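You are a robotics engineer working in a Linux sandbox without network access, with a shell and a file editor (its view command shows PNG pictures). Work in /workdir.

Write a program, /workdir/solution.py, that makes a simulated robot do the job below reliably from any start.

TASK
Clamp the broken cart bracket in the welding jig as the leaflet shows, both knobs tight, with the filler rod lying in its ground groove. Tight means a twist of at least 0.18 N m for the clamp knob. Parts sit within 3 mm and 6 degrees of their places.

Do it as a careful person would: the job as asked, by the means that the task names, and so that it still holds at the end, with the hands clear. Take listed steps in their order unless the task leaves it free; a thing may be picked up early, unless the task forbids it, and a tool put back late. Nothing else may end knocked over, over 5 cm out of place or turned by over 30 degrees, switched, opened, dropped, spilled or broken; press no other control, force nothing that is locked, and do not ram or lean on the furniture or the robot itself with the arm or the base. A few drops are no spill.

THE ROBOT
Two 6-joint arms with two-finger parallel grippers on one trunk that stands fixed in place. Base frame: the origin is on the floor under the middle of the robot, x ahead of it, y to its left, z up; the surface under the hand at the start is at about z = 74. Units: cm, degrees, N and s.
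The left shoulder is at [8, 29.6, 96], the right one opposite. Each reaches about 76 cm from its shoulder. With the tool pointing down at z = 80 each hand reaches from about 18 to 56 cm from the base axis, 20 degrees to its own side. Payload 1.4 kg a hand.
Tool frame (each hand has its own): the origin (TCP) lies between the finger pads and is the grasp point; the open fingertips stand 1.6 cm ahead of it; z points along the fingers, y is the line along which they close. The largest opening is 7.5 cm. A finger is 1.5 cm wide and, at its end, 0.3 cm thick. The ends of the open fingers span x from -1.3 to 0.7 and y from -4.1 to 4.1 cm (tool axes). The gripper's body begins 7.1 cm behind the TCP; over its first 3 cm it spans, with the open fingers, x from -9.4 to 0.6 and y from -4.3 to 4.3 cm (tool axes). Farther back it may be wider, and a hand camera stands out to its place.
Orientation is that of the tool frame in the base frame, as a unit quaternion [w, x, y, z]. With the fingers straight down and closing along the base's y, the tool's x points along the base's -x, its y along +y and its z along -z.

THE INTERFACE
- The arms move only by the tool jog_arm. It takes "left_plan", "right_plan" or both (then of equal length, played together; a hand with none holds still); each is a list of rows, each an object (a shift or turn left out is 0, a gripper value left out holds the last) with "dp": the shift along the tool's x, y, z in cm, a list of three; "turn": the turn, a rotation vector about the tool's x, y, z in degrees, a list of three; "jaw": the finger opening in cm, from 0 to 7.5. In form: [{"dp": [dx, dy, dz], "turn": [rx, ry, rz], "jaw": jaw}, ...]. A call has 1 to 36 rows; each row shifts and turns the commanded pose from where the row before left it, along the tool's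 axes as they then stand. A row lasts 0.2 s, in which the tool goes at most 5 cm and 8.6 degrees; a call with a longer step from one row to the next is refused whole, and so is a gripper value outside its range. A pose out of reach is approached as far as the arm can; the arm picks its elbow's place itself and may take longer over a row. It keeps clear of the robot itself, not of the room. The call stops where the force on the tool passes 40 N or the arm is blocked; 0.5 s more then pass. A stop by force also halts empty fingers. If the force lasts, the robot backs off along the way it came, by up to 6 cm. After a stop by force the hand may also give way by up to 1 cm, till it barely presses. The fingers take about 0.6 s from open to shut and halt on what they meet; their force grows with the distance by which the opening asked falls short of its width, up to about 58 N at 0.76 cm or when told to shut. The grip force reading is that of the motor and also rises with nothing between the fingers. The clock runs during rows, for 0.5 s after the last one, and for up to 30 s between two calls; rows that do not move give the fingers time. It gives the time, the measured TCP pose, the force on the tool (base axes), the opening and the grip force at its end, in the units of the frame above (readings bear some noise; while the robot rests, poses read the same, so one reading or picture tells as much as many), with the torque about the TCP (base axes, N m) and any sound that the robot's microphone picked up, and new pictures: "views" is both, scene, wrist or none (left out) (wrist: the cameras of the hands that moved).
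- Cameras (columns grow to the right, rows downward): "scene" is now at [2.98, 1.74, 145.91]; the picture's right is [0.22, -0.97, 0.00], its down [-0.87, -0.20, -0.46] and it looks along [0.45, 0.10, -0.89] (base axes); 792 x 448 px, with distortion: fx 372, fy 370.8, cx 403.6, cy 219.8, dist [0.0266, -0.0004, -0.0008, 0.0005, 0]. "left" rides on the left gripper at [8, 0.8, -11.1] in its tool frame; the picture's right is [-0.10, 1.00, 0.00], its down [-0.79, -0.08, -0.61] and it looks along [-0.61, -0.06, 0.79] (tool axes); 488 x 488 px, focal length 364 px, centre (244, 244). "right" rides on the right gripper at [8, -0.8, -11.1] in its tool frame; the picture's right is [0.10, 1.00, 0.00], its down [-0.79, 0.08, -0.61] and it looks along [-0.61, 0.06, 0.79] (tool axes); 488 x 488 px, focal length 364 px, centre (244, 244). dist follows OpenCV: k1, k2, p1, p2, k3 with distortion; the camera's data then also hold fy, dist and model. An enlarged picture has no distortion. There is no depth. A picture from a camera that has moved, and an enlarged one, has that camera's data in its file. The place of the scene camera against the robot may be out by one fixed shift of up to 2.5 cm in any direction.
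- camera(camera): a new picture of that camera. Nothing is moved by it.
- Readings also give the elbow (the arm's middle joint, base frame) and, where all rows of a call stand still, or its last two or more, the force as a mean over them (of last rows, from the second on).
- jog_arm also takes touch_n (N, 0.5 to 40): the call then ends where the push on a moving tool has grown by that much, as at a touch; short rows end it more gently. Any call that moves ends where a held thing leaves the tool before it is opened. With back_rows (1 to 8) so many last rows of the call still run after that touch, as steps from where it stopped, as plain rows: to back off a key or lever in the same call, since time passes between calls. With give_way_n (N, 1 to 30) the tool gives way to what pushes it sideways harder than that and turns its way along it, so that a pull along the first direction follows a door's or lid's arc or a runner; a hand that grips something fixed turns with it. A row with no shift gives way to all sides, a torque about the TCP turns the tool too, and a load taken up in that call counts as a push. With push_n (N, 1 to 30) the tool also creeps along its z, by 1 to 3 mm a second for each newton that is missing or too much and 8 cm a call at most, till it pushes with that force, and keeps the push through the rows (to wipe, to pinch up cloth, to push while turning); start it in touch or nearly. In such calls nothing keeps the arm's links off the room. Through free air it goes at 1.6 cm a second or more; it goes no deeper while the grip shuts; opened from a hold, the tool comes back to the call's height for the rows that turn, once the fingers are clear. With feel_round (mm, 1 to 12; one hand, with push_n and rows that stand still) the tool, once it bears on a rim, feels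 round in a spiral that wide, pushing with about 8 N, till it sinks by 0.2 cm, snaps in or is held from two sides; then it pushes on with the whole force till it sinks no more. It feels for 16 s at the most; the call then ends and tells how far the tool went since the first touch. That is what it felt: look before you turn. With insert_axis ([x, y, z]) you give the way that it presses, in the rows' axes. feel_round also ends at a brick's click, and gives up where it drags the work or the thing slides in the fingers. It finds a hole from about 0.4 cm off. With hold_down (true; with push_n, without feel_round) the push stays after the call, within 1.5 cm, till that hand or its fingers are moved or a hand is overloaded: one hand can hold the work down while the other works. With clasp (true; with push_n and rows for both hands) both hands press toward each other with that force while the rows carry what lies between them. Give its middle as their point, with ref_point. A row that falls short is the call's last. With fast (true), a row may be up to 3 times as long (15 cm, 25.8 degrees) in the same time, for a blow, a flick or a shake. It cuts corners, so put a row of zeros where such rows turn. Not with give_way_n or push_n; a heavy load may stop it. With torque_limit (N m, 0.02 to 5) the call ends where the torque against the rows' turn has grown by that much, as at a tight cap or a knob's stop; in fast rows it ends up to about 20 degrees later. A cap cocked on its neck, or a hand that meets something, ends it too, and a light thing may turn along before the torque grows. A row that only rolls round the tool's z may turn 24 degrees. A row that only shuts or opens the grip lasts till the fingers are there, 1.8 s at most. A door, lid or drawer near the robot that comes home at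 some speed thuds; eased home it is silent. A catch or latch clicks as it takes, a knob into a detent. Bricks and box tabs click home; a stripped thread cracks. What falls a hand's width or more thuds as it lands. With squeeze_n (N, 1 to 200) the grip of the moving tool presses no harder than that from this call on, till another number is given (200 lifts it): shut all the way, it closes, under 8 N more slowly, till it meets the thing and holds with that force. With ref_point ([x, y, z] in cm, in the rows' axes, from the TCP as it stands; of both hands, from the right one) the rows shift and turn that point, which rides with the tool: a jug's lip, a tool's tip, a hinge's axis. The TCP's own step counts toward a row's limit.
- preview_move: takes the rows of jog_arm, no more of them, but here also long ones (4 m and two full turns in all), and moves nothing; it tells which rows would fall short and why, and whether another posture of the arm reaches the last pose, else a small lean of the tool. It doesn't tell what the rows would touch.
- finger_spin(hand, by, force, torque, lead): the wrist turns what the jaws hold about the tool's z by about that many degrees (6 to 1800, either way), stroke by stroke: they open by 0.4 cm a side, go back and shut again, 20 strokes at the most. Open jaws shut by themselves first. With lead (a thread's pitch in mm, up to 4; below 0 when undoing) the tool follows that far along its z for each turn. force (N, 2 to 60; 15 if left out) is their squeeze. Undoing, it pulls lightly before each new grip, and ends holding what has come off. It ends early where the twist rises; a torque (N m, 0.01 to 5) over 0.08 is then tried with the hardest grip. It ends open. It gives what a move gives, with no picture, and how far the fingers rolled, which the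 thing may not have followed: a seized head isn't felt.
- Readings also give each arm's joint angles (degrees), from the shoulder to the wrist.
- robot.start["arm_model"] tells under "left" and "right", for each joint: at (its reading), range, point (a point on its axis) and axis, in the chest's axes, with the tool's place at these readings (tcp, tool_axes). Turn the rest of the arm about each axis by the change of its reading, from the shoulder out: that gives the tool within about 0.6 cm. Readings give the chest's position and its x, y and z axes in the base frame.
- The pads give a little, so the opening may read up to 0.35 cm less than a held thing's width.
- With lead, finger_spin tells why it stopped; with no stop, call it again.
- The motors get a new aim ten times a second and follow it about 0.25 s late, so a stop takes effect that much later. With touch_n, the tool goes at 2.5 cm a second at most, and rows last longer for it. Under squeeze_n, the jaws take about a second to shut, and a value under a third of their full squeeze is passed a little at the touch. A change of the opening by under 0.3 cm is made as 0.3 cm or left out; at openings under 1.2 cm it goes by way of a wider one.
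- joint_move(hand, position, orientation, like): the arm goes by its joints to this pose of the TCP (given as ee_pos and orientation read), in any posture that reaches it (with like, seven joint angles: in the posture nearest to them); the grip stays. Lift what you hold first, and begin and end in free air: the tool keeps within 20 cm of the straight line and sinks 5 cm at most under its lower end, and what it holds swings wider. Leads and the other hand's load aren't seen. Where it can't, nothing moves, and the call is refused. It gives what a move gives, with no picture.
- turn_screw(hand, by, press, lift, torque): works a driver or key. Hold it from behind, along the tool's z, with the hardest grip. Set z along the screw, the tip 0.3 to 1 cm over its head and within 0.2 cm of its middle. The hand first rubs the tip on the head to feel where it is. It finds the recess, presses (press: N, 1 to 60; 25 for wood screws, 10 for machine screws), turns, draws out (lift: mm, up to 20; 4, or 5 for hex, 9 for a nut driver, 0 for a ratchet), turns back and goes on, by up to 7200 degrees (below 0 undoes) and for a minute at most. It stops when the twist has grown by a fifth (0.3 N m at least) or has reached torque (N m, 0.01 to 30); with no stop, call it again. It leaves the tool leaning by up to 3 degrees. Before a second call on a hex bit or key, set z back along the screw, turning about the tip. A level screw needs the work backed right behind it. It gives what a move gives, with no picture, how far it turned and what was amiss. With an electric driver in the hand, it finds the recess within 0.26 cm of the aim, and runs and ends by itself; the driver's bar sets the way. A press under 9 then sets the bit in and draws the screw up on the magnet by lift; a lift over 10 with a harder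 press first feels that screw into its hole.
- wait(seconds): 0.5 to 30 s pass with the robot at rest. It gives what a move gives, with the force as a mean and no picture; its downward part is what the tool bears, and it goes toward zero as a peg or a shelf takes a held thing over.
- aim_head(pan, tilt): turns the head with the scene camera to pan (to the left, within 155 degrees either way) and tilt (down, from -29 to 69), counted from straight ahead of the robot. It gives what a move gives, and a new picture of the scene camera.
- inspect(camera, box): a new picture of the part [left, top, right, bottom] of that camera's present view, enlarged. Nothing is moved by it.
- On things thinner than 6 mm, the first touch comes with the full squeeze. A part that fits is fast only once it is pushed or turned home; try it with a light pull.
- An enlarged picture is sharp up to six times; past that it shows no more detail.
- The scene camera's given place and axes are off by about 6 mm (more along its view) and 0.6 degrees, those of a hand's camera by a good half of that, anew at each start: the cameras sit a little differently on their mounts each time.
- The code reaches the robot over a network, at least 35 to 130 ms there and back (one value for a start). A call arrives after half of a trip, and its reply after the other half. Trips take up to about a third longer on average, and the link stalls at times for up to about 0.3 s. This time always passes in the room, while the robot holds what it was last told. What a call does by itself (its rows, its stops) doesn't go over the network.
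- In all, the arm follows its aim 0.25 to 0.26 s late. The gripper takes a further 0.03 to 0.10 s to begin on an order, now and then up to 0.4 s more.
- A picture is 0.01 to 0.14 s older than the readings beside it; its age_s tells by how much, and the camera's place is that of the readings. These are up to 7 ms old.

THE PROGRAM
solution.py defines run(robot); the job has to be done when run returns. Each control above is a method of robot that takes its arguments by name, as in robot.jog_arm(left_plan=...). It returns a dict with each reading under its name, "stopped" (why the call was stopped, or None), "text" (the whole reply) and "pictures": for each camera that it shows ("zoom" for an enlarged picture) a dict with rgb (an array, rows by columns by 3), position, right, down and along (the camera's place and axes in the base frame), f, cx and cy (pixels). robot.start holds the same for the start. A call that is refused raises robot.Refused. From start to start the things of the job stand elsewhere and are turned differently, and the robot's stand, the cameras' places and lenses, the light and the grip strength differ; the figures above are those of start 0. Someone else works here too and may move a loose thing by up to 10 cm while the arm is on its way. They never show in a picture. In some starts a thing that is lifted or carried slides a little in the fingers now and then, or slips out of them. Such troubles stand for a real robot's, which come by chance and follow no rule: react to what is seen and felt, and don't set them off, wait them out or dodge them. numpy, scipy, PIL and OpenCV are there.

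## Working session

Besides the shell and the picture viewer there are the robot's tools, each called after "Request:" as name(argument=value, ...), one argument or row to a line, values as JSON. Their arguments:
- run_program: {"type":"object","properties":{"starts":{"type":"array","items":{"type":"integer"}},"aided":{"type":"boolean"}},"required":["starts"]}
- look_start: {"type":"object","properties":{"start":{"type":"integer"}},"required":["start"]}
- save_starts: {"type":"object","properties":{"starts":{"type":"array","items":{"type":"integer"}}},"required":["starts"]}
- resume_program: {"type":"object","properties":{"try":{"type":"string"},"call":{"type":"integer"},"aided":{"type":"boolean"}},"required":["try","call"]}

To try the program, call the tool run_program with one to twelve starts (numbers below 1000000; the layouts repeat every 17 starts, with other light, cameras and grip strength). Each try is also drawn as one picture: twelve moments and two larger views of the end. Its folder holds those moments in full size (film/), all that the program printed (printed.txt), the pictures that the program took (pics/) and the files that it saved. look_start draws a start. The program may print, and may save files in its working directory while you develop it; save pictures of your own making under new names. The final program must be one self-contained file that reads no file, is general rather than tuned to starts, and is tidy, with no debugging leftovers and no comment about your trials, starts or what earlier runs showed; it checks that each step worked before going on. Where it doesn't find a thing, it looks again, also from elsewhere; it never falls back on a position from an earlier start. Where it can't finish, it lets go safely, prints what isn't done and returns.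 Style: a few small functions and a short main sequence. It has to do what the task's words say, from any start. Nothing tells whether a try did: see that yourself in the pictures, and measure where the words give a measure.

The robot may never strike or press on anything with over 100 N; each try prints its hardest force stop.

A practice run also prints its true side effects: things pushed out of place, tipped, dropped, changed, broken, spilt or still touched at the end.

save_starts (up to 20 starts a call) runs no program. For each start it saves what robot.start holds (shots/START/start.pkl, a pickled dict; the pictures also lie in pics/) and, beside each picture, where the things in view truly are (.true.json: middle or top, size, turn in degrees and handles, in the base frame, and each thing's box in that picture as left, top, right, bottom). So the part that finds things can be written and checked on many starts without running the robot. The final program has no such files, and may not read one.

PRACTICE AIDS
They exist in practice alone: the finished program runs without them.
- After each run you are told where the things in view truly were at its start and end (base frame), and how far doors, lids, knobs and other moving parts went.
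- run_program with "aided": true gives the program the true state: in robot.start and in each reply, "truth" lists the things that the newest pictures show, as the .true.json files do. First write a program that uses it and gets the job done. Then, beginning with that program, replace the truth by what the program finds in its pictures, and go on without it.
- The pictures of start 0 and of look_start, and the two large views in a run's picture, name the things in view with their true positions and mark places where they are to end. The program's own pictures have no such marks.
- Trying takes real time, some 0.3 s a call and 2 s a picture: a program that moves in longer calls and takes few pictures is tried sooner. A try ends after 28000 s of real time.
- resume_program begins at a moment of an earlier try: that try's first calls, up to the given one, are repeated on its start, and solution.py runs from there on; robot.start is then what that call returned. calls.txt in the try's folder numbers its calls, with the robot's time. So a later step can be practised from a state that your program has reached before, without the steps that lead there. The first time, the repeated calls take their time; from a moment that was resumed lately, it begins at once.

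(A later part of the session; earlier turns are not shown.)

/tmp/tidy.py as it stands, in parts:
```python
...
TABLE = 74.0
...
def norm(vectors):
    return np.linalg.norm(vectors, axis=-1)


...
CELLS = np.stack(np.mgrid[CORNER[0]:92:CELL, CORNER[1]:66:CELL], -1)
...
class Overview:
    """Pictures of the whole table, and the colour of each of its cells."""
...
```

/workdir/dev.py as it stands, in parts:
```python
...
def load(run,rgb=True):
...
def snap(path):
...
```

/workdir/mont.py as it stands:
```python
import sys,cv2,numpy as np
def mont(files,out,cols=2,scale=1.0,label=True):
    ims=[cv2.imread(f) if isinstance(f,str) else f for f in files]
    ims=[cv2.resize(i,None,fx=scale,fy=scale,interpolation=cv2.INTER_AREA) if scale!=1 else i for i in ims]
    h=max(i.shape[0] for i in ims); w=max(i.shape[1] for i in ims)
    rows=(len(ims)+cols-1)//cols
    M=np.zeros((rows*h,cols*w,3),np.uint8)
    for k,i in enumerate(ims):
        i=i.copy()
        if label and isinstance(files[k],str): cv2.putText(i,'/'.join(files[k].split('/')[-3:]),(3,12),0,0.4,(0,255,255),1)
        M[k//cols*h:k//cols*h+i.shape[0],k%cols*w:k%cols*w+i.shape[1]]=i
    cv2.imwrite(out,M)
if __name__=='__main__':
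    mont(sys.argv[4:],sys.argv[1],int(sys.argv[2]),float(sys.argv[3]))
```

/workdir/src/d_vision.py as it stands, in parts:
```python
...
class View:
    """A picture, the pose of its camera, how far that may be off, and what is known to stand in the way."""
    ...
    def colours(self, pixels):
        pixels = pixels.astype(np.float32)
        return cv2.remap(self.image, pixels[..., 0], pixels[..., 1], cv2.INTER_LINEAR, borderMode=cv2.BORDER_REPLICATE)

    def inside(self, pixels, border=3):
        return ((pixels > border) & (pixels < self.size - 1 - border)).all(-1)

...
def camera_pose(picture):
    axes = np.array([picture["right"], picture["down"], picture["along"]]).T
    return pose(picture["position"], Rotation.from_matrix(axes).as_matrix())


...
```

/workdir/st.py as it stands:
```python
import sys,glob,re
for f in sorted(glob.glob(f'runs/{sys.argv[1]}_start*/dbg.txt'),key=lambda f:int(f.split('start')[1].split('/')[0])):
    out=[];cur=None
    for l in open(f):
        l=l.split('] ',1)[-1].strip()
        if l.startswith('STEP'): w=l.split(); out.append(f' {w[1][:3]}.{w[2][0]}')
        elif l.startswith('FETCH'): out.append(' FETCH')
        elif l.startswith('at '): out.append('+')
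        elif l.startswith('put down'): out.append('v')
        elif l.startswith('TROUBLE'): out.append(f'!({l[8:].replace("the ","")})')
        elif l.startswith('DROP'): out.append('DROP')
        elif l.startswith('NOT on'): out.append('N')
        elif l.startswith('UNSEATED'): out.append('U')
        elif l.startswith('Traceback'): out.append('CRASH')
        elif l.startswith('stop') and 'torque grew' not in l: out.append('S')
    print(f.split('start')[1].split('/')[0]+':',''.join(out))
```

```bash
cd /workdir; python3 st.py 030; grep -H -E 'examined|DROP' runs/030_start*/dbg.txt | sed 's/runs.030_start//; s/.dbg.txt//' | cut -c1-170
```

```text
4:  blo.lDROP!(a part slipped out of fingers) blo.lSDROP!(a part slipped out of fingers) blo.l+ pin.l+ pin.l+ hee.r+SDROP!(a part slipped out of fingers) hee.l+ rou.l+ squ.rDROP!(a part slipped out of fingers) squ.rSDROP!(a part slipped out of fingers) squ.rSDROP!(a part slipped out of fingers) squ.r+ str.rDROP!(a part slipped out of fingers) str.r+ str.lDROP!(a part slipped out of fingers) str.lv str.r+ kno.rDROP!(a part slipped out of fingers) kno.r+ kno.r+ rod.r+
5:  blo.l+ pin.lDROP!(a part slipped out of fingers)!(pin is out of reach)S!(left arm did not get to where it should)S!(left arm did not get to where it should)!(pin is out of reach)!(pin is out of reach)
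6:  blo.lDROP!(a part slipped out of fingers) blo.r+ pin.l+ pin.lDROP!(a part slipped out of fingers) pin.lv pin.l+ hee.r+ rou.lv rou.l+ squ.r+ str.r+ str.lDROP!(a part slipped out of fingers) str.lv str.r+ kno.rDROP!(a part slipped out of fingers) kno.lv!(knob is out of reach)!(knob is out of reach)!(knob is out of reach)!(knob is out of reach)
7:  blo.l+ pin.lv pin.r+ pin.lDROP!(a part slipped out of fingers)!(pin is out of reach) pin.lv pin.lv pin.l+ hee.rDROP!(a part slipped out of fingers) hee.r+ rou.lDROP!(a part slipped out of fingers) rou.l+ squ.rv squ.r+ str.l+ str.rDROP!(a part slipped out of fingers) str.r+ kno.r+ kno.r+ rod.r+
9:  blo.lDROP!(a part slipped out of fingers) blo.r+ pin.r+ pin.l+ hee.rDROP!(a part slipped out of fingers) hee.r+ rou.lSDROP!(a part slipped out of fingers) rou.lSDROP!(a part slipped out of fingers) rou.lv rou.rv rou.l+ squ.r+ str.l+ str.lDROP!(a part slipped out of fingers) str.lv str.r+ kno.rDROP!(a part slipped out of fingers) kno.r+ kno.r+ rod.rDROP!(a part slipped out of fingers)!(rod is out of reach)!(rod is out of reach)!(rod is out of reach)!(rod is out of reach)
11:  blo.lDROP!(a part slipped out of fingers) blo.l+ pin.lDROP!(a part slipped out of fingers)!(pin is out of reach)!(pin is out of reach)!(pin is out of reach)!(pin is out of reach)
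12:  blo.r+ pin.l+ pin.lDROP!(a part slipped out of fingers) pin.l+ hee.r+ rou.lDROP!(a part slipped out of fingers) rou.l!(round is not where it was) rou.lv rou.l+ squ.rDROP!(a part slipped out of fingers) squ.r+ str.lv str.r+ str.lSDROP!(a part slipped out of fingers) str.lv str.r+ kno.r+ kno.rDROP!(a part slipped out of fingers) kno.r!(knob is not where it was) kno.r+ rod.rDROP!(a part slipped out of fingers)!(rod is out of reach)!(rod is out of reach)!(rod is out of reach)!(rod is out of reach)
14:  blo.lDROP!(a part slipped out of fingers) blo.l+ pin.l++ pin.lDROP!(a part slipped out of fingers) pin.l+ hee.rDROP!(a part slipped out of fingers) hee.r+ rou.l+ squ.rDROP!(a part slipped out of fingers) squ.r+ str.l+ str.r++ kno.r+ kno.r+ rod.rDROP!(a part slipped out of fingers) rod.r+
15:  blo.l!(block is not where it was) blo.r+ pin.l+ pin.l+ hee.r+ rou.l+ squ.rDROP!(a part slipped out of fingers) squ.rv squ.r+ str.l+ str.r+ kno.r+ kno.rDROP!(a part slipped out of fingers) kno.r+ rod.rDROP!(a part slipped out of fingers)!(rod is out of reach) rod.r+
16:  blo.lDROP!(a part slipped out of fingers) blo.l+ pin.l+ pin.lDROP!(a part slipped out of fingers) pin.l+ hee.rDROP!(a part slipped out of fingers) hee.rv hee.rv hee.l+ rou.l+ squ.rDROP!(a part slipped out of fingers) squ.r+ str.lDROP!(a part slipped out of fingers) str.l++ str.lDROP!(a part slipped out of fingers) str.lv str.r+ kno.r+ kno.rDROP!(a part slipped out of fingers) kno.r+ rod.r!(fingers missed rod) rod.l!(fingers missed rod) rod.r!(fingers missed rod) rod.r!(fingers missed rod)
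11:[61 233s]    DROP block 0.00 [ 56.16   3.8   86.57 -30.71  24.6    0.19]
11:[80 277s]    examined block [56.66  3.51 75.  ] 0.71 [58.61  3.43 73.85] [0.01 0.01 1.  ] -0.19 24 d019 d020 d021
11:[134 356s]    DROP pin 0.00 [57.97 36.12 88.31 44.59 25.54  0.83]
11:[153 384s]    examined pin [58.41 36.6  75.  ] 0.49 [58.9  42.32 75.48] [ 1.   -0.02 -0.02] -1.36 11 d031 d032 d033
11:[166 402s]    examined pin [39.25 56.75 75.  ] 0.33 [47.41 59.12 74.34] [ 1.    0.01 -0.05] -0.46 8 d034 d035 d036
11:[177 420s]    examined pin [ 67.75 -16.5   75.  ] 0.54 [ 67.84 -21.99  74.92] [ 1.   -0.03 -0.01] 0.36 8 d037 d038 d039
11:[188 438s]    examined pin [47.  21.5 75. ] 0.62 [39.83 19.82 74.47] [ 1.   -0.   -0.01] -1.76 16 d040 d041 d042
11:[203 474s]    examined pin [42.53 19.84 75.  ] 0.67 [40.28 19.83 74.46] [ 1.   -0.    0.01] -1.66 17 d043 d044 d045
11:[218 515s]    examined pin [42.98 19.82 75.  ] 0.64 [40.27 19.84 74.44] [ 1.   -0.    0.01] -1.66 17 d046 d047 d048
11:[233 595s]    examined pin [42.97 19.83 75.  ] 0.66 [40.16 19.85 74.52] [ 1.   -0.    0.01] -1.59 17 d049 d050 d051
12:[135 323s]    DROP pin 0.00 [ 38.66  21.69  84.36 -24.8   19.94   0.28]
12:[154 358s]    examined pin [39.1 21.5 75. ] 0.54 [36.82 23.55 74.51] [1.   0.01 0.08] -2.23 16 d033 d034 d035
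12:[165 383s]    examined pin [41.25 32.   75.  ] 0.73 [37.57 28.85 76.69] [ 0.   -0.01  1.  ] 0.36 21 d036 d037 d038
12:[268 501s]    DROP round 0.00 [24.3  15.5  85.43 57.05  9.99  0.05]
12:[287 545s]    examined round [22.16 12.21 75.  ] 0.81 [20.68  9.83 74.08] [-0.01  0.    1.  ] 0.05 22 d055 d056
12:[468 666s]    DROP square 0.00 [ 44.   -15.87  85.32  59.15  19.3   -0.46]
12:[487 712s]    examined square [ 45.44 -13.49  75.  ] 0.72 [ 44.32 -19.45  74.88] [ 0.18 -0.18  0.97] -0.14 48 d070 d071 d072
12:[604 847s]    DROP strap 0.00 [ 51.35  17.98  85.12 -76.99  19.05   0.19]
12:[623 867s]    examined strap [51.55 17.12 75.  ] 0.83 [53.08 18.86 74.17] [ 0.01 -0.05  1.  ] 0.10 13 d092 d093 d094
12:[802 1095s]    DROP knob 0.00 [43.83 -8.94 86.09 66.54 20.04 -0.34]
12:[821 1116s]    examined knob [44.31 -8.44 75.  ] 0.63 [ 37.85 -10.92  75.7 ] [0. 0. 1.] 0.04 50 d116 d117 d118
12:[847 1144s]    examined knob [ 37.8  -11.03  75.  ] 0.64 [ 37.85 -10.91  75.81] [ 0.02 -0.    1.  ] 0.14 35 d121 d122 d123
12:[962 1322s]    DROP rod 0.00 [ 30.43 -14.98  81.67  17.76   4.69   0.03]
12:[981 1342s]    examined rod [ 30.69 -14.89  75.  ] 0.62 [37.58 -7.86 73.87] [-0.15 -0.06  0.99] -2.31 6 d136 d137 d138
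12:[996 1362s]    examined rod [37.6 -7.9 75. ] 0.74 [ 37.51 -13.17  74.02] [-0.01 -0.    1.  ] -1.66 9 d139 d140 d141
12:[1011 1381s]    examined rod [ 37.51 -13.17  75.  ] 0.74 [37.46 -4.03 73.98] [-0.  0.  1.] -1.69 7 d142 d143 d144
12:[1026 1401s]    examined rod [37.46 -4.03 75.  ] 0.70 [37.47 -4.09 74.05] [0. 0. 1.] -1.60 10 d145 d146 d147
14:[61 214s]    DROP block 0.00 [57.28 12.7  86.41 52.83 39.17  0.09]
14:[80 250s]    examined block [57.72 13.29 75.  ] 0.70 [57.06 12.86 73.93] [-0.01  0.01  1.  ] -0.12 12 d019 d020 d021
14:[198 423s]    DROP pin 0.00 [53.71 20.38 84.65 51.86 25.23 -0.13]
14:[217 448s]    examined pin [54.08 20.86 75.  ] 0.56 [52.44 20.74 74.67] [1.   0.02 0.02] -2.08 14 d040 d041 d042
14:[228 463s]    examined pin [60.   26.25 75.  ] 0.70 [55.03 22.7  75.47] [-0.07 -0.32  0.95] -0.98 22 d043 d044 d045
14:[280 515s]    DROP heel 0.00 [ 55.43 -29.04  86.61 -31.07  35.93   1.19]
14:[299 565s]    examined heel [ 56.08 -29.39  75.  ] 0.88 [ 56.72 -30.86  74.15] [ 0.02 -0.01  1.  ] 0.10 21 d055 d056 d057
14:[399 661s]    DROP square 0.00 [ 48.8  -25.57  85.55  80.5   21.78  -0.33]
14:[418 690s]    examined square [ 49.28 -22.79  75.  ] 0.80 [ 49.58 -31.57  73.86] [-0.01 -0.    1.  ] -0.18 33 d074 d075 d076
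14:[784 1141s]    DROP rod 0.00 [37.42 -8.78 82.43  3.71 19.7   0.16]
14:[803 1156s]    examined rod [38.01 -8.74 75.  ] 0.74 [35.55 -5.51 74.08] [-0.01  0.01  1.  ] 0.06 6 d122 d123 d124
15:[276 476s]    DROP square 0.00 [ 30.59 -38.4   85.43  31.31   8.86  -0.96]
15:[295 538s]    examined square [ 32.81 -37.08  75.  ] 0.78 [ 27.88 -42.48  76.17] [-0.02  0.05 -1.  ] -0.23 20 d055 d056 d057
15:[333 618s]    examined square [ 29.88 -29.75  75.  ] 0.75 [ 30.   -28.16  82.72] [-0.01  1.    0.  ] 0.16 31 d061 d062 d063
15:[560 887s]    DROP knob 0.00 [ 49.68 -24.44  86.08  41.71  19.94   0.13]
15:[579 919s]    examined knob [ 50.06 -23.99  75.  ] 0.51 [ 45.6  -18.19  74.67] [0.88 0.02 0.48] -4.42 42 d097 d098 d099
15:[590 942s]    examined knob [ 52.25 -30.75  75.  ] 0.66 [ 51.43 -30.67  74.24] [ 0.   -0.01  1.  ] 0.23 16 d100 d101 d102
15:[706 1104s]    DROP rod 0.00 [34.62 -8.59 82.48 -0.54  0.19  0.22]
15:[725 1119s]    examined rod [34.78 -8.58 75.  ] 0.77 [38.65 -0.86 74.  ] [0.02 0.01 1.  ] -1.70 5 d115 d116 d117
15:[740 1135s]    examined rod [38.65 -0.86 75.  ] 0.40 [41.43 -3.92 76.92] [-0.01  0.01  1.  ] 0.62 11 d118 d119 d120
15:[751 1145s]    examined rod [ 33.75 -11.75  75.  ] 0.85 [ 32.79 -11.76  74.22] [-0.01  0.02  1.  ] 0.18 7 d121 d122 d123
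16:[61 235s]    DROP block 0.00 [ 52.26  34.56  85.96 -37.58  51.58   0.41]
16:[80 282s]    examined block [52.99 34.01 75.  ] 0.74 [58.   32.47 73.93] [-0.01  0.04  1.  ] -0.17 31 d019 d020 d021
16:[171 414s]    DROP pin 0.00 [44.9  31.07 84.55 30.13 19.1   1.02]
16:[190 439s]    examined pin [45.33 31.37 75.  ] 0.66 [45.22 33.29 76.35] [ 0.   -0.03  1.  ] 0.02 20 d038 d039 d040
16:[238 491s]    DROP heel 0.00 [ 45.05 -20.18  86.19  -4.84  28.82  -1.08]
16:[257 525s]    examined heel [ 45.7  -20.27  75.  ] 0.84 [ 44.14 -22.69  74.88] [ 1.   -0.01  0.  ] 0.08 18 d050 d051 d052
16:[294 628s]    examined heel [ 47.42 -30.43  75.  ] 0.86 [ 46.62 -29.37  80.15] [-0.  1. -0.] 0.14 13 d056 d057 d058
16:[331 688s]    examined heel [28.65 19.13 75.  ] 0.85 [28.77 21.25 80.26] [-0.01  1.   -0.  ] 0.25 16 d062 d063 d064
16:[429 790s]    DROP square 0.00 [ 35.32 -30.97  85.33  86.35   5.44   0.23]
16:[448 821s]    examined square [ 35.47 -28.44  75.  ] 0.82 [ 34.7  -33.96  73.99] [ 0.03 -0.    1.  ] -0.09 21 d081 d082 d083
16:[504 872s]    DROP strap 0.00 [41.83 13.79 85.51 20.44 19.94  0.12]
16:[523 893s]    examined strap [42.04 13.87 75.  ] 0.76 [41.06 18.87 74.05] [-0.01 -0.02  1.  ] 0.00 21 d093 d094 d095
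16:[589 961s]    DROP strap 0.00 [28.5  31.93 79.13 23.59 -0.84 -0.16]
16:[609 987s]    examined strap [29.01 32.15 75.  ] 0.86 [28.86 33.89 74.1 ] [0.   0.01 1.  ] 0.07 12 d107 d108 d109
16:[786 1218s]    DROP knob 0.00 [ 43.76 -18.1   85.77  78.14  45.04   0.05]
16:[805 1241s]    examined knob [ 44.19 -17.12  75.  ] 0.69 [ 46.73 -18.54  74.14] [-0.01  0.    1.  ] 0.13 21 d132 d133 d134
4:[61 214s]    DROP block 0.00 [ 54.38   5.6   86.32 -65.24  34.96  -0.64]
4:[80 265s]    examined block [54.7   4.85 75.  ] 0.69 [55.44  4.79 73.86] [0.   0.02 1.  ] -0.18 36 d019 d020 d021
4:[92 286s]    DROP block 0.00 [ 54.84   5.39  85.64 -63.65  25.45  -0.16]
4:[111 339s]    examined block [55.12  4.81 75.  ] 0.67 [55.25  5.37 73.91] [0.01 0.01 1.  ] -0.13 30 d024 d025 d026
4:[257 533s]    DROP heel 0.00 [48.85 -4.08 83.13 89.7  27.05  0.87]
4:[276 577s]    examined heel [48.85 -3.48 75.  ] 0.87 [48.79 -3.63 75.82] [-0.02 -0.    1.  ] -4.12 37 d054 d055 d056
4:[365 678s]    DROP square 0.00 [ 39.58 -35.08  85.4  -16.32  -7.58  -0.34]
4:[384 703s]    examined square [ 37.51 -34.49  75.  ] 0.82 [ 40.69 -35.23  74.14] [-0.02 -0.    1.  ] 0.08 20 d073 d074 d075
4:[397 714s]    DROP square 0.00 [ 41.77 -34.97  85.69 -18.74  -5.64  -0.6 ]
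4:[416 751s]    examined square [ 37.95 -33.7   75.  ] 0.80 [ 41.12 -35.09  74.13] [-0.02 -0.    1.  ] 0.07 20 d078 d079 d080
4:[428 762s]    DROP square 0.00 [ 40.31 -33.68  85.57 -19.87  -8.06  -0.82]
4:[447 796s]    examined square [ 38.07 -32.9   75.  ] 0.81 [ 42.94 -35.39  74.13] [-0.02 -0.01  1.  ] 0.08 20 d083 d084 d085
4:[501 857s]    DROP strap 0.00 [ 34.46  -1.15  85.33 101.11  20.06   0.53]
4:[520 878s]    examined strap [34.42 -1.   75.  ] 0.88 [33.62 -0.86 74.07] [ 0.   -0.03  1.  ] 0.03 20 d095 d096 d097
4:[568 928s]    DROP strap 0.00 [29.11 31.44 78.97 12.2  -0.03 -0.15]
4:[588 949s]    examined strap [29.61 31.55 75.  ] 0.85 [29.1  33.78 74.19] [-0.    0.01  1.  ] 0.17 12 d107 d108 d109
4:[660 1036s]    DROP knob 0.00 [ 42.98 -25.29  86.11  69.98  19.43  -0.07]
4:[679 1059s]    examined knob [ 43.41 -24.79  75.  ] 0.68 [ 43.18 -25.03  74.21] [0.01 0.01 1.  ] 0.20 20 d122 d123 d124
5:[101 288s]    DROP pin 0.00 [ 44.49   2.49  88.28 -14.17  30.31   0.3 ]
5:[120 329s]    examined pin [45.19  2.33 75.  ] 0.69 [47.55  6.14 76.  ] [ 1.   -0.   -0.03] -0.30 22 d026 d027 d028
5:[135 413s]    examined pin [47.6   3.44 75.  ] 0.47 [46.71  6.15 76.7 ] [ 1.    0.04 -0.01] -4.03 22 d029 d030 d031
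5:[164 455s]    examined pin [47.6   3.44 75.  ] 0.48 [46.78  0.77 76.59] [ 1.   -0.05  0.02] -3.98 23 d032 d033 d034
5:[193 493s]    examined pin [47.6   3.44 75.  ] 0.47 [46.76  6.12 76.64] [ 1.    0.04 -0.01] -4.08 23 d035 d036 d037
5:[201 506s]    examined pin [34.5 50.5 75. ] 0.41 [40.07 44.16 75.22] [1.   0.01 0.08] -0.19 12 d038 d039
5:[208 518s]    examined pin [46.25 57.75 75.  ] 0.30 [45.43 61.91 74.13] [ 1.    0.02 -0.05] -0.62 9 d040 d041
5:[219 533s]    examined pin [53.25 20.5  75.  ] 0.68 [55.45 18.88 74.25] [1.   0.01 0.01] -2.19 14 d042 d043 d044
5:[234 577s]    examined pin [55.97 16.23 75.  ] 0.62 [55.37 18.9  74.2 ] [1. 0. 0.] -2.31 16 d045 d046 d047
6:[61 192s]    DROP block 0.00 [39.37 12.15 86.45 -1.36 25.96  0.47]
6:[80 251s]    examined block [40.02 12.15 75.  ] 0.29 [36.09 16.03 74.07] [-0.01  0.01  1.  ] 0.03 14 d019 d020 d021
6:[91 278s]    examined block [35.25 17.5  75.  ] 0.77 [37.29 17.67 74.1 ] [-0.01  0.    1.  ] 0.07 12 d022 d023 d024
6:[188 432s]    DROP pin 0.00 [48.63  9.56 85.35 30.13 19.89  0.7 ]
6:[207 459s]    examined pin [49.11  9.87 75.  ] 0.71 [52.95 14.63 76.95] [ 1.   -0.02 -0.01] 0.05 16 d041 d042 d043
6:[244 530s]    examined pin [41.3  10.11 75.  ] 0.69 [41.73  9.74 74.2 ] [0.01 0.02 1.  ] 0.19 12 d047 d048 d049
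6:[482 810s]    DROP strap 0.00 [52.23  0.61 85.56 -9.4  24.02  0.37]
6:[501 832s]    examined strap [53.17  0.46 75.  ] 0.82 [54.07  0.84 73.94] [ 0.   -0.03  1.  ] -0.09 23 d090 d091 d092
6:[578 917s]    DROP knob 0.00 [34.33 -4.7  86.04 69.27 20.1   0.31]
6:[597 939s]    examined knob [34.48 -4.03 75.  ] 0.61 [30.47 -8.48 76.43] [ 0.03  0.01 -1.  ] 0.16 25 d105 d106 d107
6:[634 1167s]    examined knob [34.72 19.73 75.  ] 0.51 [34.17 21.11 75.19] [0.88 0.01 0.48] 0.35 17 d111 d112 d113
6:[637 1171s]    examined knob [ 55.25 -66.    75.  ] 0.44 [ 48.15 -63.49  74.43] [0.78 0.04 0.62] -0.23 9 d114
6:[648 1185s]    examined knob [63.25 20.25 75.  ] 0.41 [59.92 18.64 75.22] [0.77 0.02 0.64] 0.57 17 d115 d116 d117
6:[659 1204s]    examined knob [53.5  -7.25 75.  ] 0.52 [47.12 -6.14 76.34] [ 1.   -0.01 -0.03] -5.13 48 d118 d119 d120
6:[670 1220s]    examined knob [67.75 22.75 75.  ] 0.35 [61.85 19.14 74.44] [-0.02  0.06  1.  ] 0.39 17 d121 d122 d123
6:[681 1238s]    examined knob [ 66.  -19.5  75. ] 0.49 [ 61.31 -16.8   75.14] [ 0.72 -0.11  0.68] 0.50 17 d124 d125 d126
6:[692 1260s]    examined knob [42.54 -9.11 75.  ] 0.66 [46.28 -8.59 74.12] [ 0.76 -0.19  0.62] -5.02 60 d127 d128 d129
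6:[707 1397s]    examined knob [47.1  -8.57 75.  ] 0.66 [46.24 -8.67 74.16] [ 0.75 -0.24  0.62] -4.99 63 d130 d131 d132
6:[722 1520s]    examined knob [47.07 -8.69 75.  ] 0.64 [46.21 -8.81 74.2 ] [ 0.76 -0.26  0.6 ] -4.95 62 d133 d134 d135
6:[737 1644s]    examined knob [47.06 -8.85 75.  ] 0.57 [39.54 -8.37 74.81] [0.87 0.01 0.49] -4.34 56 d136 d137 d138
6:[748 1662s]    examined knob [34.25 20.25 75.  ] 0.56 [34.16 21.08 75.21] [0.88 0.02 0.48] 0.38 17 d139 d140 d141
6:[751 1667s]    examined knob [ 55.25 -66.    75.  ] 0.48 [ 48.55 -63.32  74.79] [0.79 0.04 0.62] 0.13 9 d142
6:[762 1688s]    examined knob [53.5  -7.25 75.  ] 0.61 [46.05 -9.01 74.3 ] [ 0.77 -0.28  0.57] -4.94 48 d143 d144 d145
7:[129 348s]    examined pin [29.85 -7.8  75.  ] 0.61 [29.59 -7.66 74.35] [-0. -0.  1.] 0.35 13 d027 d028 d029
7:[179 416s]    DROP pin 0.00 [ 51.44  13.44  85.4  -62.43  26.85   1.57]
7:[198 439s]    examined pin [51.78 12.91 75.  ] 0.72 [56.29  4.27 74.83] [ 1.   -0.    0.04] -1.24 14 d039 d040 d041
7:[213 477s]    examined pin [56.21  6.97 75.  ] 0.66 [54.82 13.5  74.74] [ 1.   -0.01  0.01] 0.28 17 d042 d043 d044
7:[249 566s]    examined pin [ 29.85 -19.26  75.  ] 0.75 [ 31.05 -22.02  74.78] [ 1.   -0.02 -0.02] 0.15 11 d048 d049
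7:[286 638s]    examined pin [37.15  1.09 75.  ] 0.75 [37.14  0.43 74.16] [-0.01 -0.02  1.  ] 0.15 9 d053 d054 d055
7:[332 679s]    DROP heel 0.00 [ 50.76 -26.49  86.29  17.53  40.16  -0.31]
7:[351 700s]    examined heel [ 51.57 -26.24  75.  ] 0.88 [ 50.84 -28.34  74.16] [-0.01 -0.    1.  ] 0.15 12 d065 d066 d067
7:[409 748s]    DROP round 0.00 [ 47.63  14.75  85.59 -85.23  24.84   0.18]
7:[428 783s]    examined round [47.94 11.1  75.  ] 0.77 [46.98 20.83 74.18] [-0.03  0.02  1.  ] -0.05 43 d077 d078 d079
7:[586 921s]    DROP strap 0.00 [ 37.21  -6.43  85.29 139.68  15.28  -0.27]
7:[605 952s]    examined strap [37.08 -6.32 75.  ] 0.90 [36.72 -6.06 74.04] [ 0.   -0.12  0.99] -0.10 17 d106 d107 d108
9:[62 195s]    DROP block 0.00 [43.57 -6.89 86.35 -6.81 35.52 -0.77]
9:[81 258s]    examined block [44.22 -7.   75.  ] 0.79 [45.33 -5.7  75.57] [-0.   -0.01  1.  ] -0.12 24 d019 d020 d021
9:[208 442s]    DROP heel 0.00 [ 51.51 -36.73  86.3   -4.91  20.33  -0.39]
9:[227 472s]    examined heel [ 52.06 -36.79  75.  ] 0.82 [ 52.62 -39.19  74.2 ] [-0.   -0.01  1.  ] 0.16 12 d045 d046 d047
9:[283 533s]    DROP round 0.00 [29.59 25.15 79.42 -2.85  9.13  0.67]
9:[302 582s]    examined round [33.14 24.99 75.  ] 0.75 [30.02 25.15 74.21] [-0.01  0.01  1.  ] 0.12 21 d057 d058 d059
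9:[317 609s]    DROP round 0.00 [ 35.57  14.91  85.45 -71.32  14.27   1.17]
9:[336 654s]    examined round [38.12 12.32 75.  ] 0.70 [31.2  16.44 76.58] [ 0.22  0.03 -0.98] 0.04 40 d062 d063 d064
9:[372 752s]    examined round [33.99 19.6  75.  ] 0.45 [41.11 21.19 76.45] [ 0.07  0.01 -1.  ] -2.03 37 d068 d069 d070
9:[383 777s]    examined round [29.25  9.   75.  ] 0.68 [30.01 10.32 77.55] [-0.1   0.16 -0.98] 0.17 36 d071 d072 d073
9:[422 865s]    examined round [ 29.92 -24.67  75.  ] 0.71 [ 30.16 -24.96  82.77] [ 0.01  1.   -0.  ] 0.21 27 d077 d078 d079
9:[566 1016s]    DROP strap 0.00 [ 58.42  14.62  85.19 -64.63  45.73   1.08]
9:[585 1043s]    examined strap [58.92 13.64 75.  ] 0.80 [63.07 18.31 73.89] [ 0.   -0.04  1.  ] -0.17 12 d103 d104 d105
9:[661 1121s]    DROP knob 0.00 [ 29.79 -13.64  85.97  81.11  18.75  -0.06]
9:[680 1141s]    examined knob [ 30.1  -13.08  75.  ] 0.64 [ 26.37 -15.4   74.24] [ 0.   -0.01  1.  ] 0.23 21 d118 d119 d120
9:[906 1496s]    DROP rod 0.00 [ 35.23 -14.72  84.41   9.38  19.6    0.25]
9:[925 1512s]    examined rod [ 35.8  -14.62  75.  ] 0.75 [37.21 -7.5  74.2 ] [-0.01 -0.    1.  ] -1.49 7 d143 d144 d145
9:[940 1529s]    examined rod [37.21 -7.51 75.  ] 0.73 [37.23 -9.41 73.97] [ 0. -0.  1.] -1.68 8 d146 d147 d148
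9:[955 1546s]    examined rod [37.23 -9.41 75.  ] 0.73 [37.24 -7.12 73.99] [-0.01  0.    1.  ] -1.69 8 d149 d150 d151
9:[970 1563s]    examined rod [37.24 -7.12 75.  ] 0.72 [37.2  -9.14 73.98] [-0.01 -0.    1.  ] -1.70 7 d152 d153 d154
```

```bash
cd /workdir; grep -A22 'DROP pin' runs/030_start5/dbg.txt | cut -c1-200; grep -h -B3 -A3 'held thing left' runs/030_start4/dbg.txt runs/030_start9/dbg.txt | grep -v short | cut -c1-170; python3 - <<'EOF'
import cv2,numpy as np
a=[cv2.resize(cv2.imread(f'runs/030_start5/{f}.jpg'),(int(600*w),600)) for f,w in (('d026',1.0),('d027',1),('d028',1))]
cv2.imwrite('v/a.png',np.hstack(a))
EOF
```

```text
[101 288s]    DROP pin 0.00 [ 44.49   2.49  88.28 -14.17  30.31   0.3 ]
[101 288s] TROUBLE a part slipped out of the fingers
[103 291s]    travel left [ 22.  32. 107. -25.  36.   0.] hits 0 3 cruise 107.00
[111 302s]    travel left [39.36  2.67 86.75 -0.23 15.    0.  ] hits 0 3 cruise 86.75
[115 308s]    travel left [ 43.51   7.92  86.75 -70.23  15.     0.  ] hits 0 3 cruise 86.75
[118 314s]    travel left [ 22.  32. 107. -25.  36.   0.] hits 0 3 cruise 107.00
[120 329s]    examined pin [45.19  2.33 75.  ] 0.69 [47.55  6.14 76.  ] [ 1.   -0.   -0.03] -0.30 22 d026 d027 d028
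[120 365s] TROUBLE the pin is out of reach
[126 390s]    travel left [41.76  3.51 86.75  2.45 15.    0.  ] hits 0 3 cruise 86.75
[130 395s]    travel left [ 45.66   8.95  86.75 -67.55  15.     0.  ] hits 0 3 cruise 86.75
[133 400s]    travel left [ 22.  32. 107. -25.  36.   0.] hits 0 3 cruise 107.00
[135 413s]    examined pin [47.6   3.44 75.  ] 0.47 [46.71  6.15 76.7 ] [ 1.    0.04 -0.01] -4.03 22 d029 d030 d031
[137 419s]    travel left [31.69 43.13 84.84 71.47 30.    0.  ] hits 0 3 cruise 84.84
[141 425s]    travel left [23.82 51.29 82.26  1.47 45.    0.  ] hits 18 3 cruise 82.26
[142 425s]    travel left [23.82 51.29 82.26  1.47 45.    0.  ] hits 31 5 cruise 82.26
[143 425s]    travel left [23.82 51.29 82.26  1.47 45.    0.  ] hits 36 5 cruise 84.32
[145 428s]    stop jog_arm stopped in row 16 (left hand): the arm was blocked (forearm on something outside); the commanded pose is now the measured one
[145 428s]    short ['stopped in row 16 (left hand): the arm was blocked (forearm on something outside); the commanded pose is now the measured one'] [ 0.29 -1.52 -9.96 -5.42 -3.13 -2.33]
[145 428s] TROUBLE the left arm did not get to where it should
[147 430s]    travel left [ 22.  32. 107. -25.  36.   0.] hits 8 3 cruise 107.00
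[155 439s]    travel left [41.76  3.51 86.75  2.45 15.    0.  ] hits 0 3 cruise 86.75
[159 444s]    travel left [ 45.66   8.95  86.75 -67.55  15.     0.  ] hits 0 3 cruise 86.75
[162 449s]    travel left [ 22.  32. 107. -25.  36.   0.] hits 0 3 cruise 107.00
[87 279s]    locate block 0.55 [-0.26 -0.4   0.08  0.    0.03 -0.01] d023
[89 281s]    gripped 3.16 3.20 3.20 [-0.1  -0.14 -0.26 -0.01  0.05  0.03] [-0.3 -0.2  1.5]
[90 284s]    travel left [42.52 -3.44 81.   -0.64 24.86  0.  ] hits 1 5 cruise 86.10
[92 286s]    stop jog_arm stopped in row 3 (left hand): the held thing left the tool; the commanded pose is now the measured one
[92 286s]    DROP block 0.00 [ 54.84   5.39  85.64 -63.65  25.45  -0.16]
[92 286s] TROUBLE a part slipped out of the fingers
[94 288s]    travel left [ 22.  32. 107. -25.  36.   0.] hits 1 5 cruise 107.00
--
[252 527s]    travel right [49.01 -4.08 85.39 89.32 25.69  1.18] hits 0 3 cruise 86.27
[256 532s]    measure 0.82 slid [-0.35  1.04  0.12  0.03  0.02 -0.  ] hand [-0.41 -0.01 -0.06  0.21 -0.06  0.02] d052 d053
[256 532s]       miss [ 1.85 -0.34  0.28 -0.14  0.24 -1.54] 0.29
[257 533s]    stop jog_arm stopped in row 3 (right hand): the held thing left the tool; the commanded pose is now the measured one
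[257 533s]    DROP heel 0.00 [48.85 -4.08 83.13 89.7  27.05  0.87]
[257 533s] TROUBLE a part slipped out of the fingers
[259 535s]    travel right [ 22. -32. 107.  25.  36.  -0.] hits 0 3 cruise 107.00
--
[391 710s]    locate square 0.66 [-0.42  0.35 -0.39  0.06  0.   -0.1 ] d077
[394 712s]    gripped 4.74 4.82 4.82 [ 0.01 -0.15  0.13 -0.01 -0.08  0.1 ] [ 1.8 -0.1  8.5]
[395 713s]    travel right [ 43.06 -12.99  84.5  -90.64  -5.15   0.  ] hits 0 3 cruise 85.43
[397 714s]    stop jog_arm stopped in row 4 (right hand): the held thing left the tool; the commanded pose is now the measured one
[397 714s]    DROP square 0.00 [ 41.77 -34.97  85.69 -18.74  -5.64  -0.6 ]
[397 714s] TROUBLE a part slipped out of the fingers
[399 716s]    travel right [ 22. -32. 107.  25.  36.  -0.] hits 0 3 cruise 107.00
--
[423 758s]    locate square 0.69 [-0.3  -0.11 -0.08  0.   -0.04  0.02] d082
[425 759s]    gripped 4.72 4.82 4.82 [ 0.11 -0.13 -0.02  0.1   0.07  0.08] [-0.4  0.   0. ]
[426 761s]    travel right [ 43.08 -11.4   84.5  -90.64 -10.13   0.  ] hits 0 3 cruise 85.45
[428 762s]    stop jog_arm stopped in row 5 (right hand): the held thing left the tool; the commanded pose is now the measured one
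[428 762s]    DROP square 0.00 [ 40.31 -33.68  85.57 -19.87  -8.06  -0.82]
[428 762s] TROUBLE a part slipped out of the fingers
[430 763s]    travel right [ 22. -32. 107.  25.  36.  -0.] hits 0 3 cruise 107.00
--
[277 528s]    locate round 0.52 [ 0.28  1.12 -0.14 -0.19  0.07  0.42] d055
[279 530s]    locate round 0.49 [ 0.34 -0.72  0.05  0.07 -0.04 -0.13] d056
[282 532s]    gripped 4.51 4.49 4.49 [ 0.09 -0.29  0.08 -0.08  0.08 -0.09] [ 0.   0.  -0.6]
[283 533s]    stop jog_arm stopped in row 5 (left hand): the held thing left the tool; the commanded pose is now the measured one
[283 533s]    DROP round 0.00 [29.59 25.15 79.42 -2.85  9.13  0.67]
[283 533s] TROUBLE a part slipped out of the fingers
[285 535s]    travel left [ 22.  32. 107. -25.  36.   0.] hits 0 3 cruise 107.00
--
[311 603s]    locate round 0.41 [ 0.37  0.16 -0.15 -0.05  0.01  0.07] d061
[313 604s]    gripped 4.49 4.56 4.56 [-0.19 -0.06  0.25 -0.13  0.03  0.01] [-0.1  1.   2. ]
[314 606s]    travel left [  42.83    1.54   84.41 -119.64   14.94   -0.  ] hits 0 3 cruise 85.34
[316 608s]    stop jog_arm stopped in row 10 (left hand): the held thing left the tool; the commanded pose is now the measured one
[317 609s]    DROP round 0.00 [ 35.57  14.91  85.45 -71.32  14.27   1.17]
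[317 609s] TROUBLE a part slipped out of the fingers
[319 610s]    travel left [ 22.  32. 107. -25.  36.   0.] hits 0 3 cruise 107.00
```

View /workdir/v/a.png

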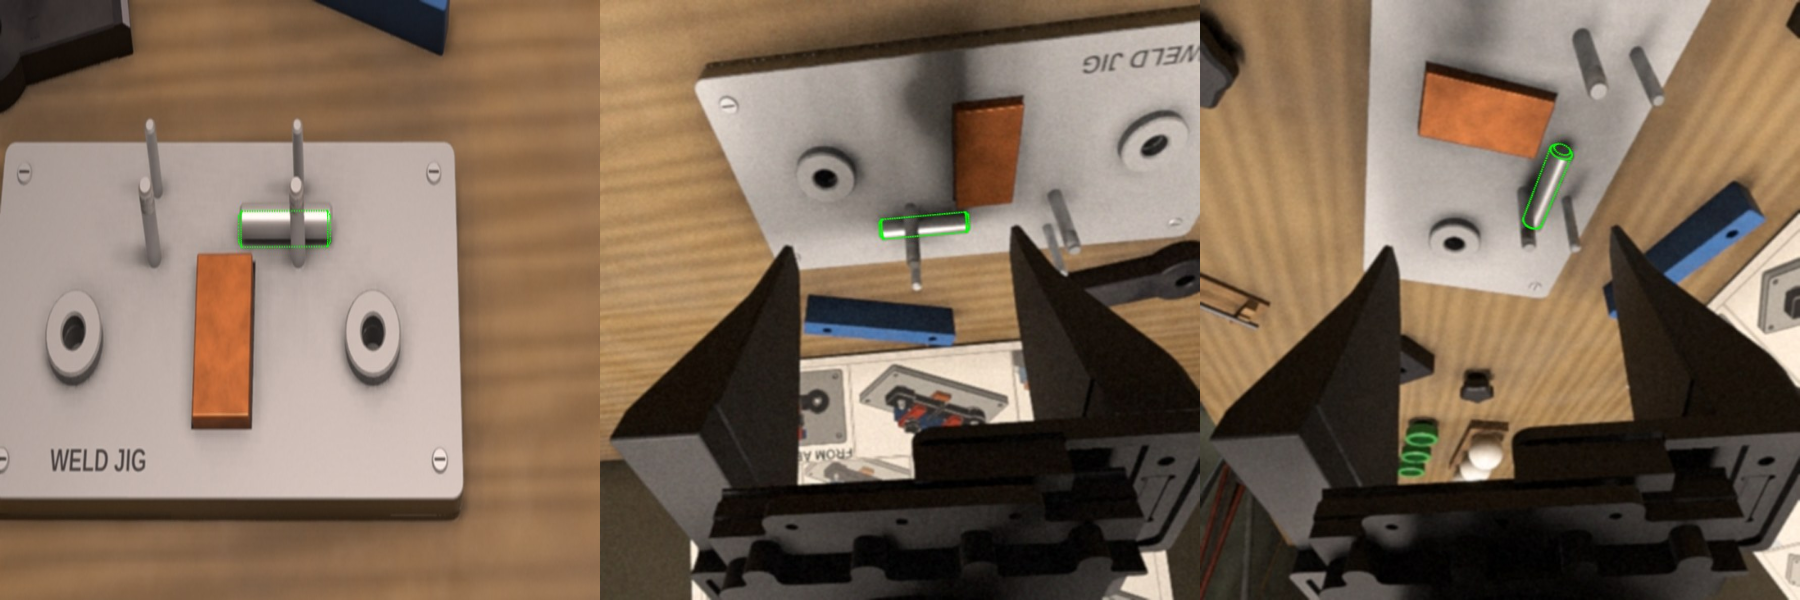

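```bash
cd /workdir; cat > t27.py <<'EOF'
from dev import *
import re,sys
def surveys(L):
    "indices of 4 consecutive scene inspects"
    out=[];i=0
    while i<len(L)-3:
        if all(L[i+k][0]=='inspect' and L[i+k][1]['camera']=='scene' for k in range(4)): out.append(i); i+=4
        else: i+=1
    return out
def overview_at(L,i,b):
    vs=[]
    for k in range(4):
        p=dict(L[i+k][2]['pictures']['zoom']); p['rgb']=cv2.imread(p['file'])[:,:,::-1].copy()
        vs.append(View(p,b.head_error@camera_pose(p)))
    return Overview(vs)
def cellrgb(o):
    points = np.dstack([CELLS, np.full(CELLS.shape[:2], TABLE)]); rgb=np.zeros(points.shape,np.float32)
    for view in o.views:
        pixels = view.pixels(points)
        rgb = np.where(view.inside(pixels, 1)[..., None], view.colours(pixels) / view.gain, rgb)
    return rgb
if __name__=='__main__':
    ims=[]
    for s,n in ((9,925),(6,634),(5,120),(15,725),(12,154),(7,198)):
        run=f'030_start{s}'; L=load(run,False); S=surveys(L)
        b=snap(f'runs/{run}/snap_{n+1:04d}_examine.pkl')[0]
        now=max(i for i in S if i<n); before=max(i for i in S if i<now)
        A,B=cellrgb(overview_at(L,before,b)),cellrgb(overview_at(L,now,b))
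        f=lambda r:np.log(cv2.GaussianBlur(r,(0,0),0.6)+10)
        d=norm(f(A)-f(B))/np.sqrt(3); print(s,np.percentile(d[80:260,120:400],[50,90,99,99.9]))
        im=np.hstack([np.clip(B[::-1,::-1,::-1]*1.5,0,255),np.dstack([np.clip(d[::-1,::-1]*1000,0,255)]*3)])
        ims.append(im[40:310])
    cv2.imwrite('v/a.png',np.hstack([np.vstack(ims[:3]),np.vstack(ims[3:])]))
EOF
python3 t27.py
```

```text
9 [0.01 0.02 0.06 0.46]
6 [0.   0.01 0.11 1.04]
5 [0.   0.01 0.03 0.42]
15 [0.   0.01 0.04 0.48]
12 [0.01 0.02 0.04 0.42]
7 [0.   0.02 0.07 0.56][ WARN:0@4.510] global loadsave.cpp:1063 imwrite_ Unsupported depth image for selected encoder is fallbacked to CV_8U.
```

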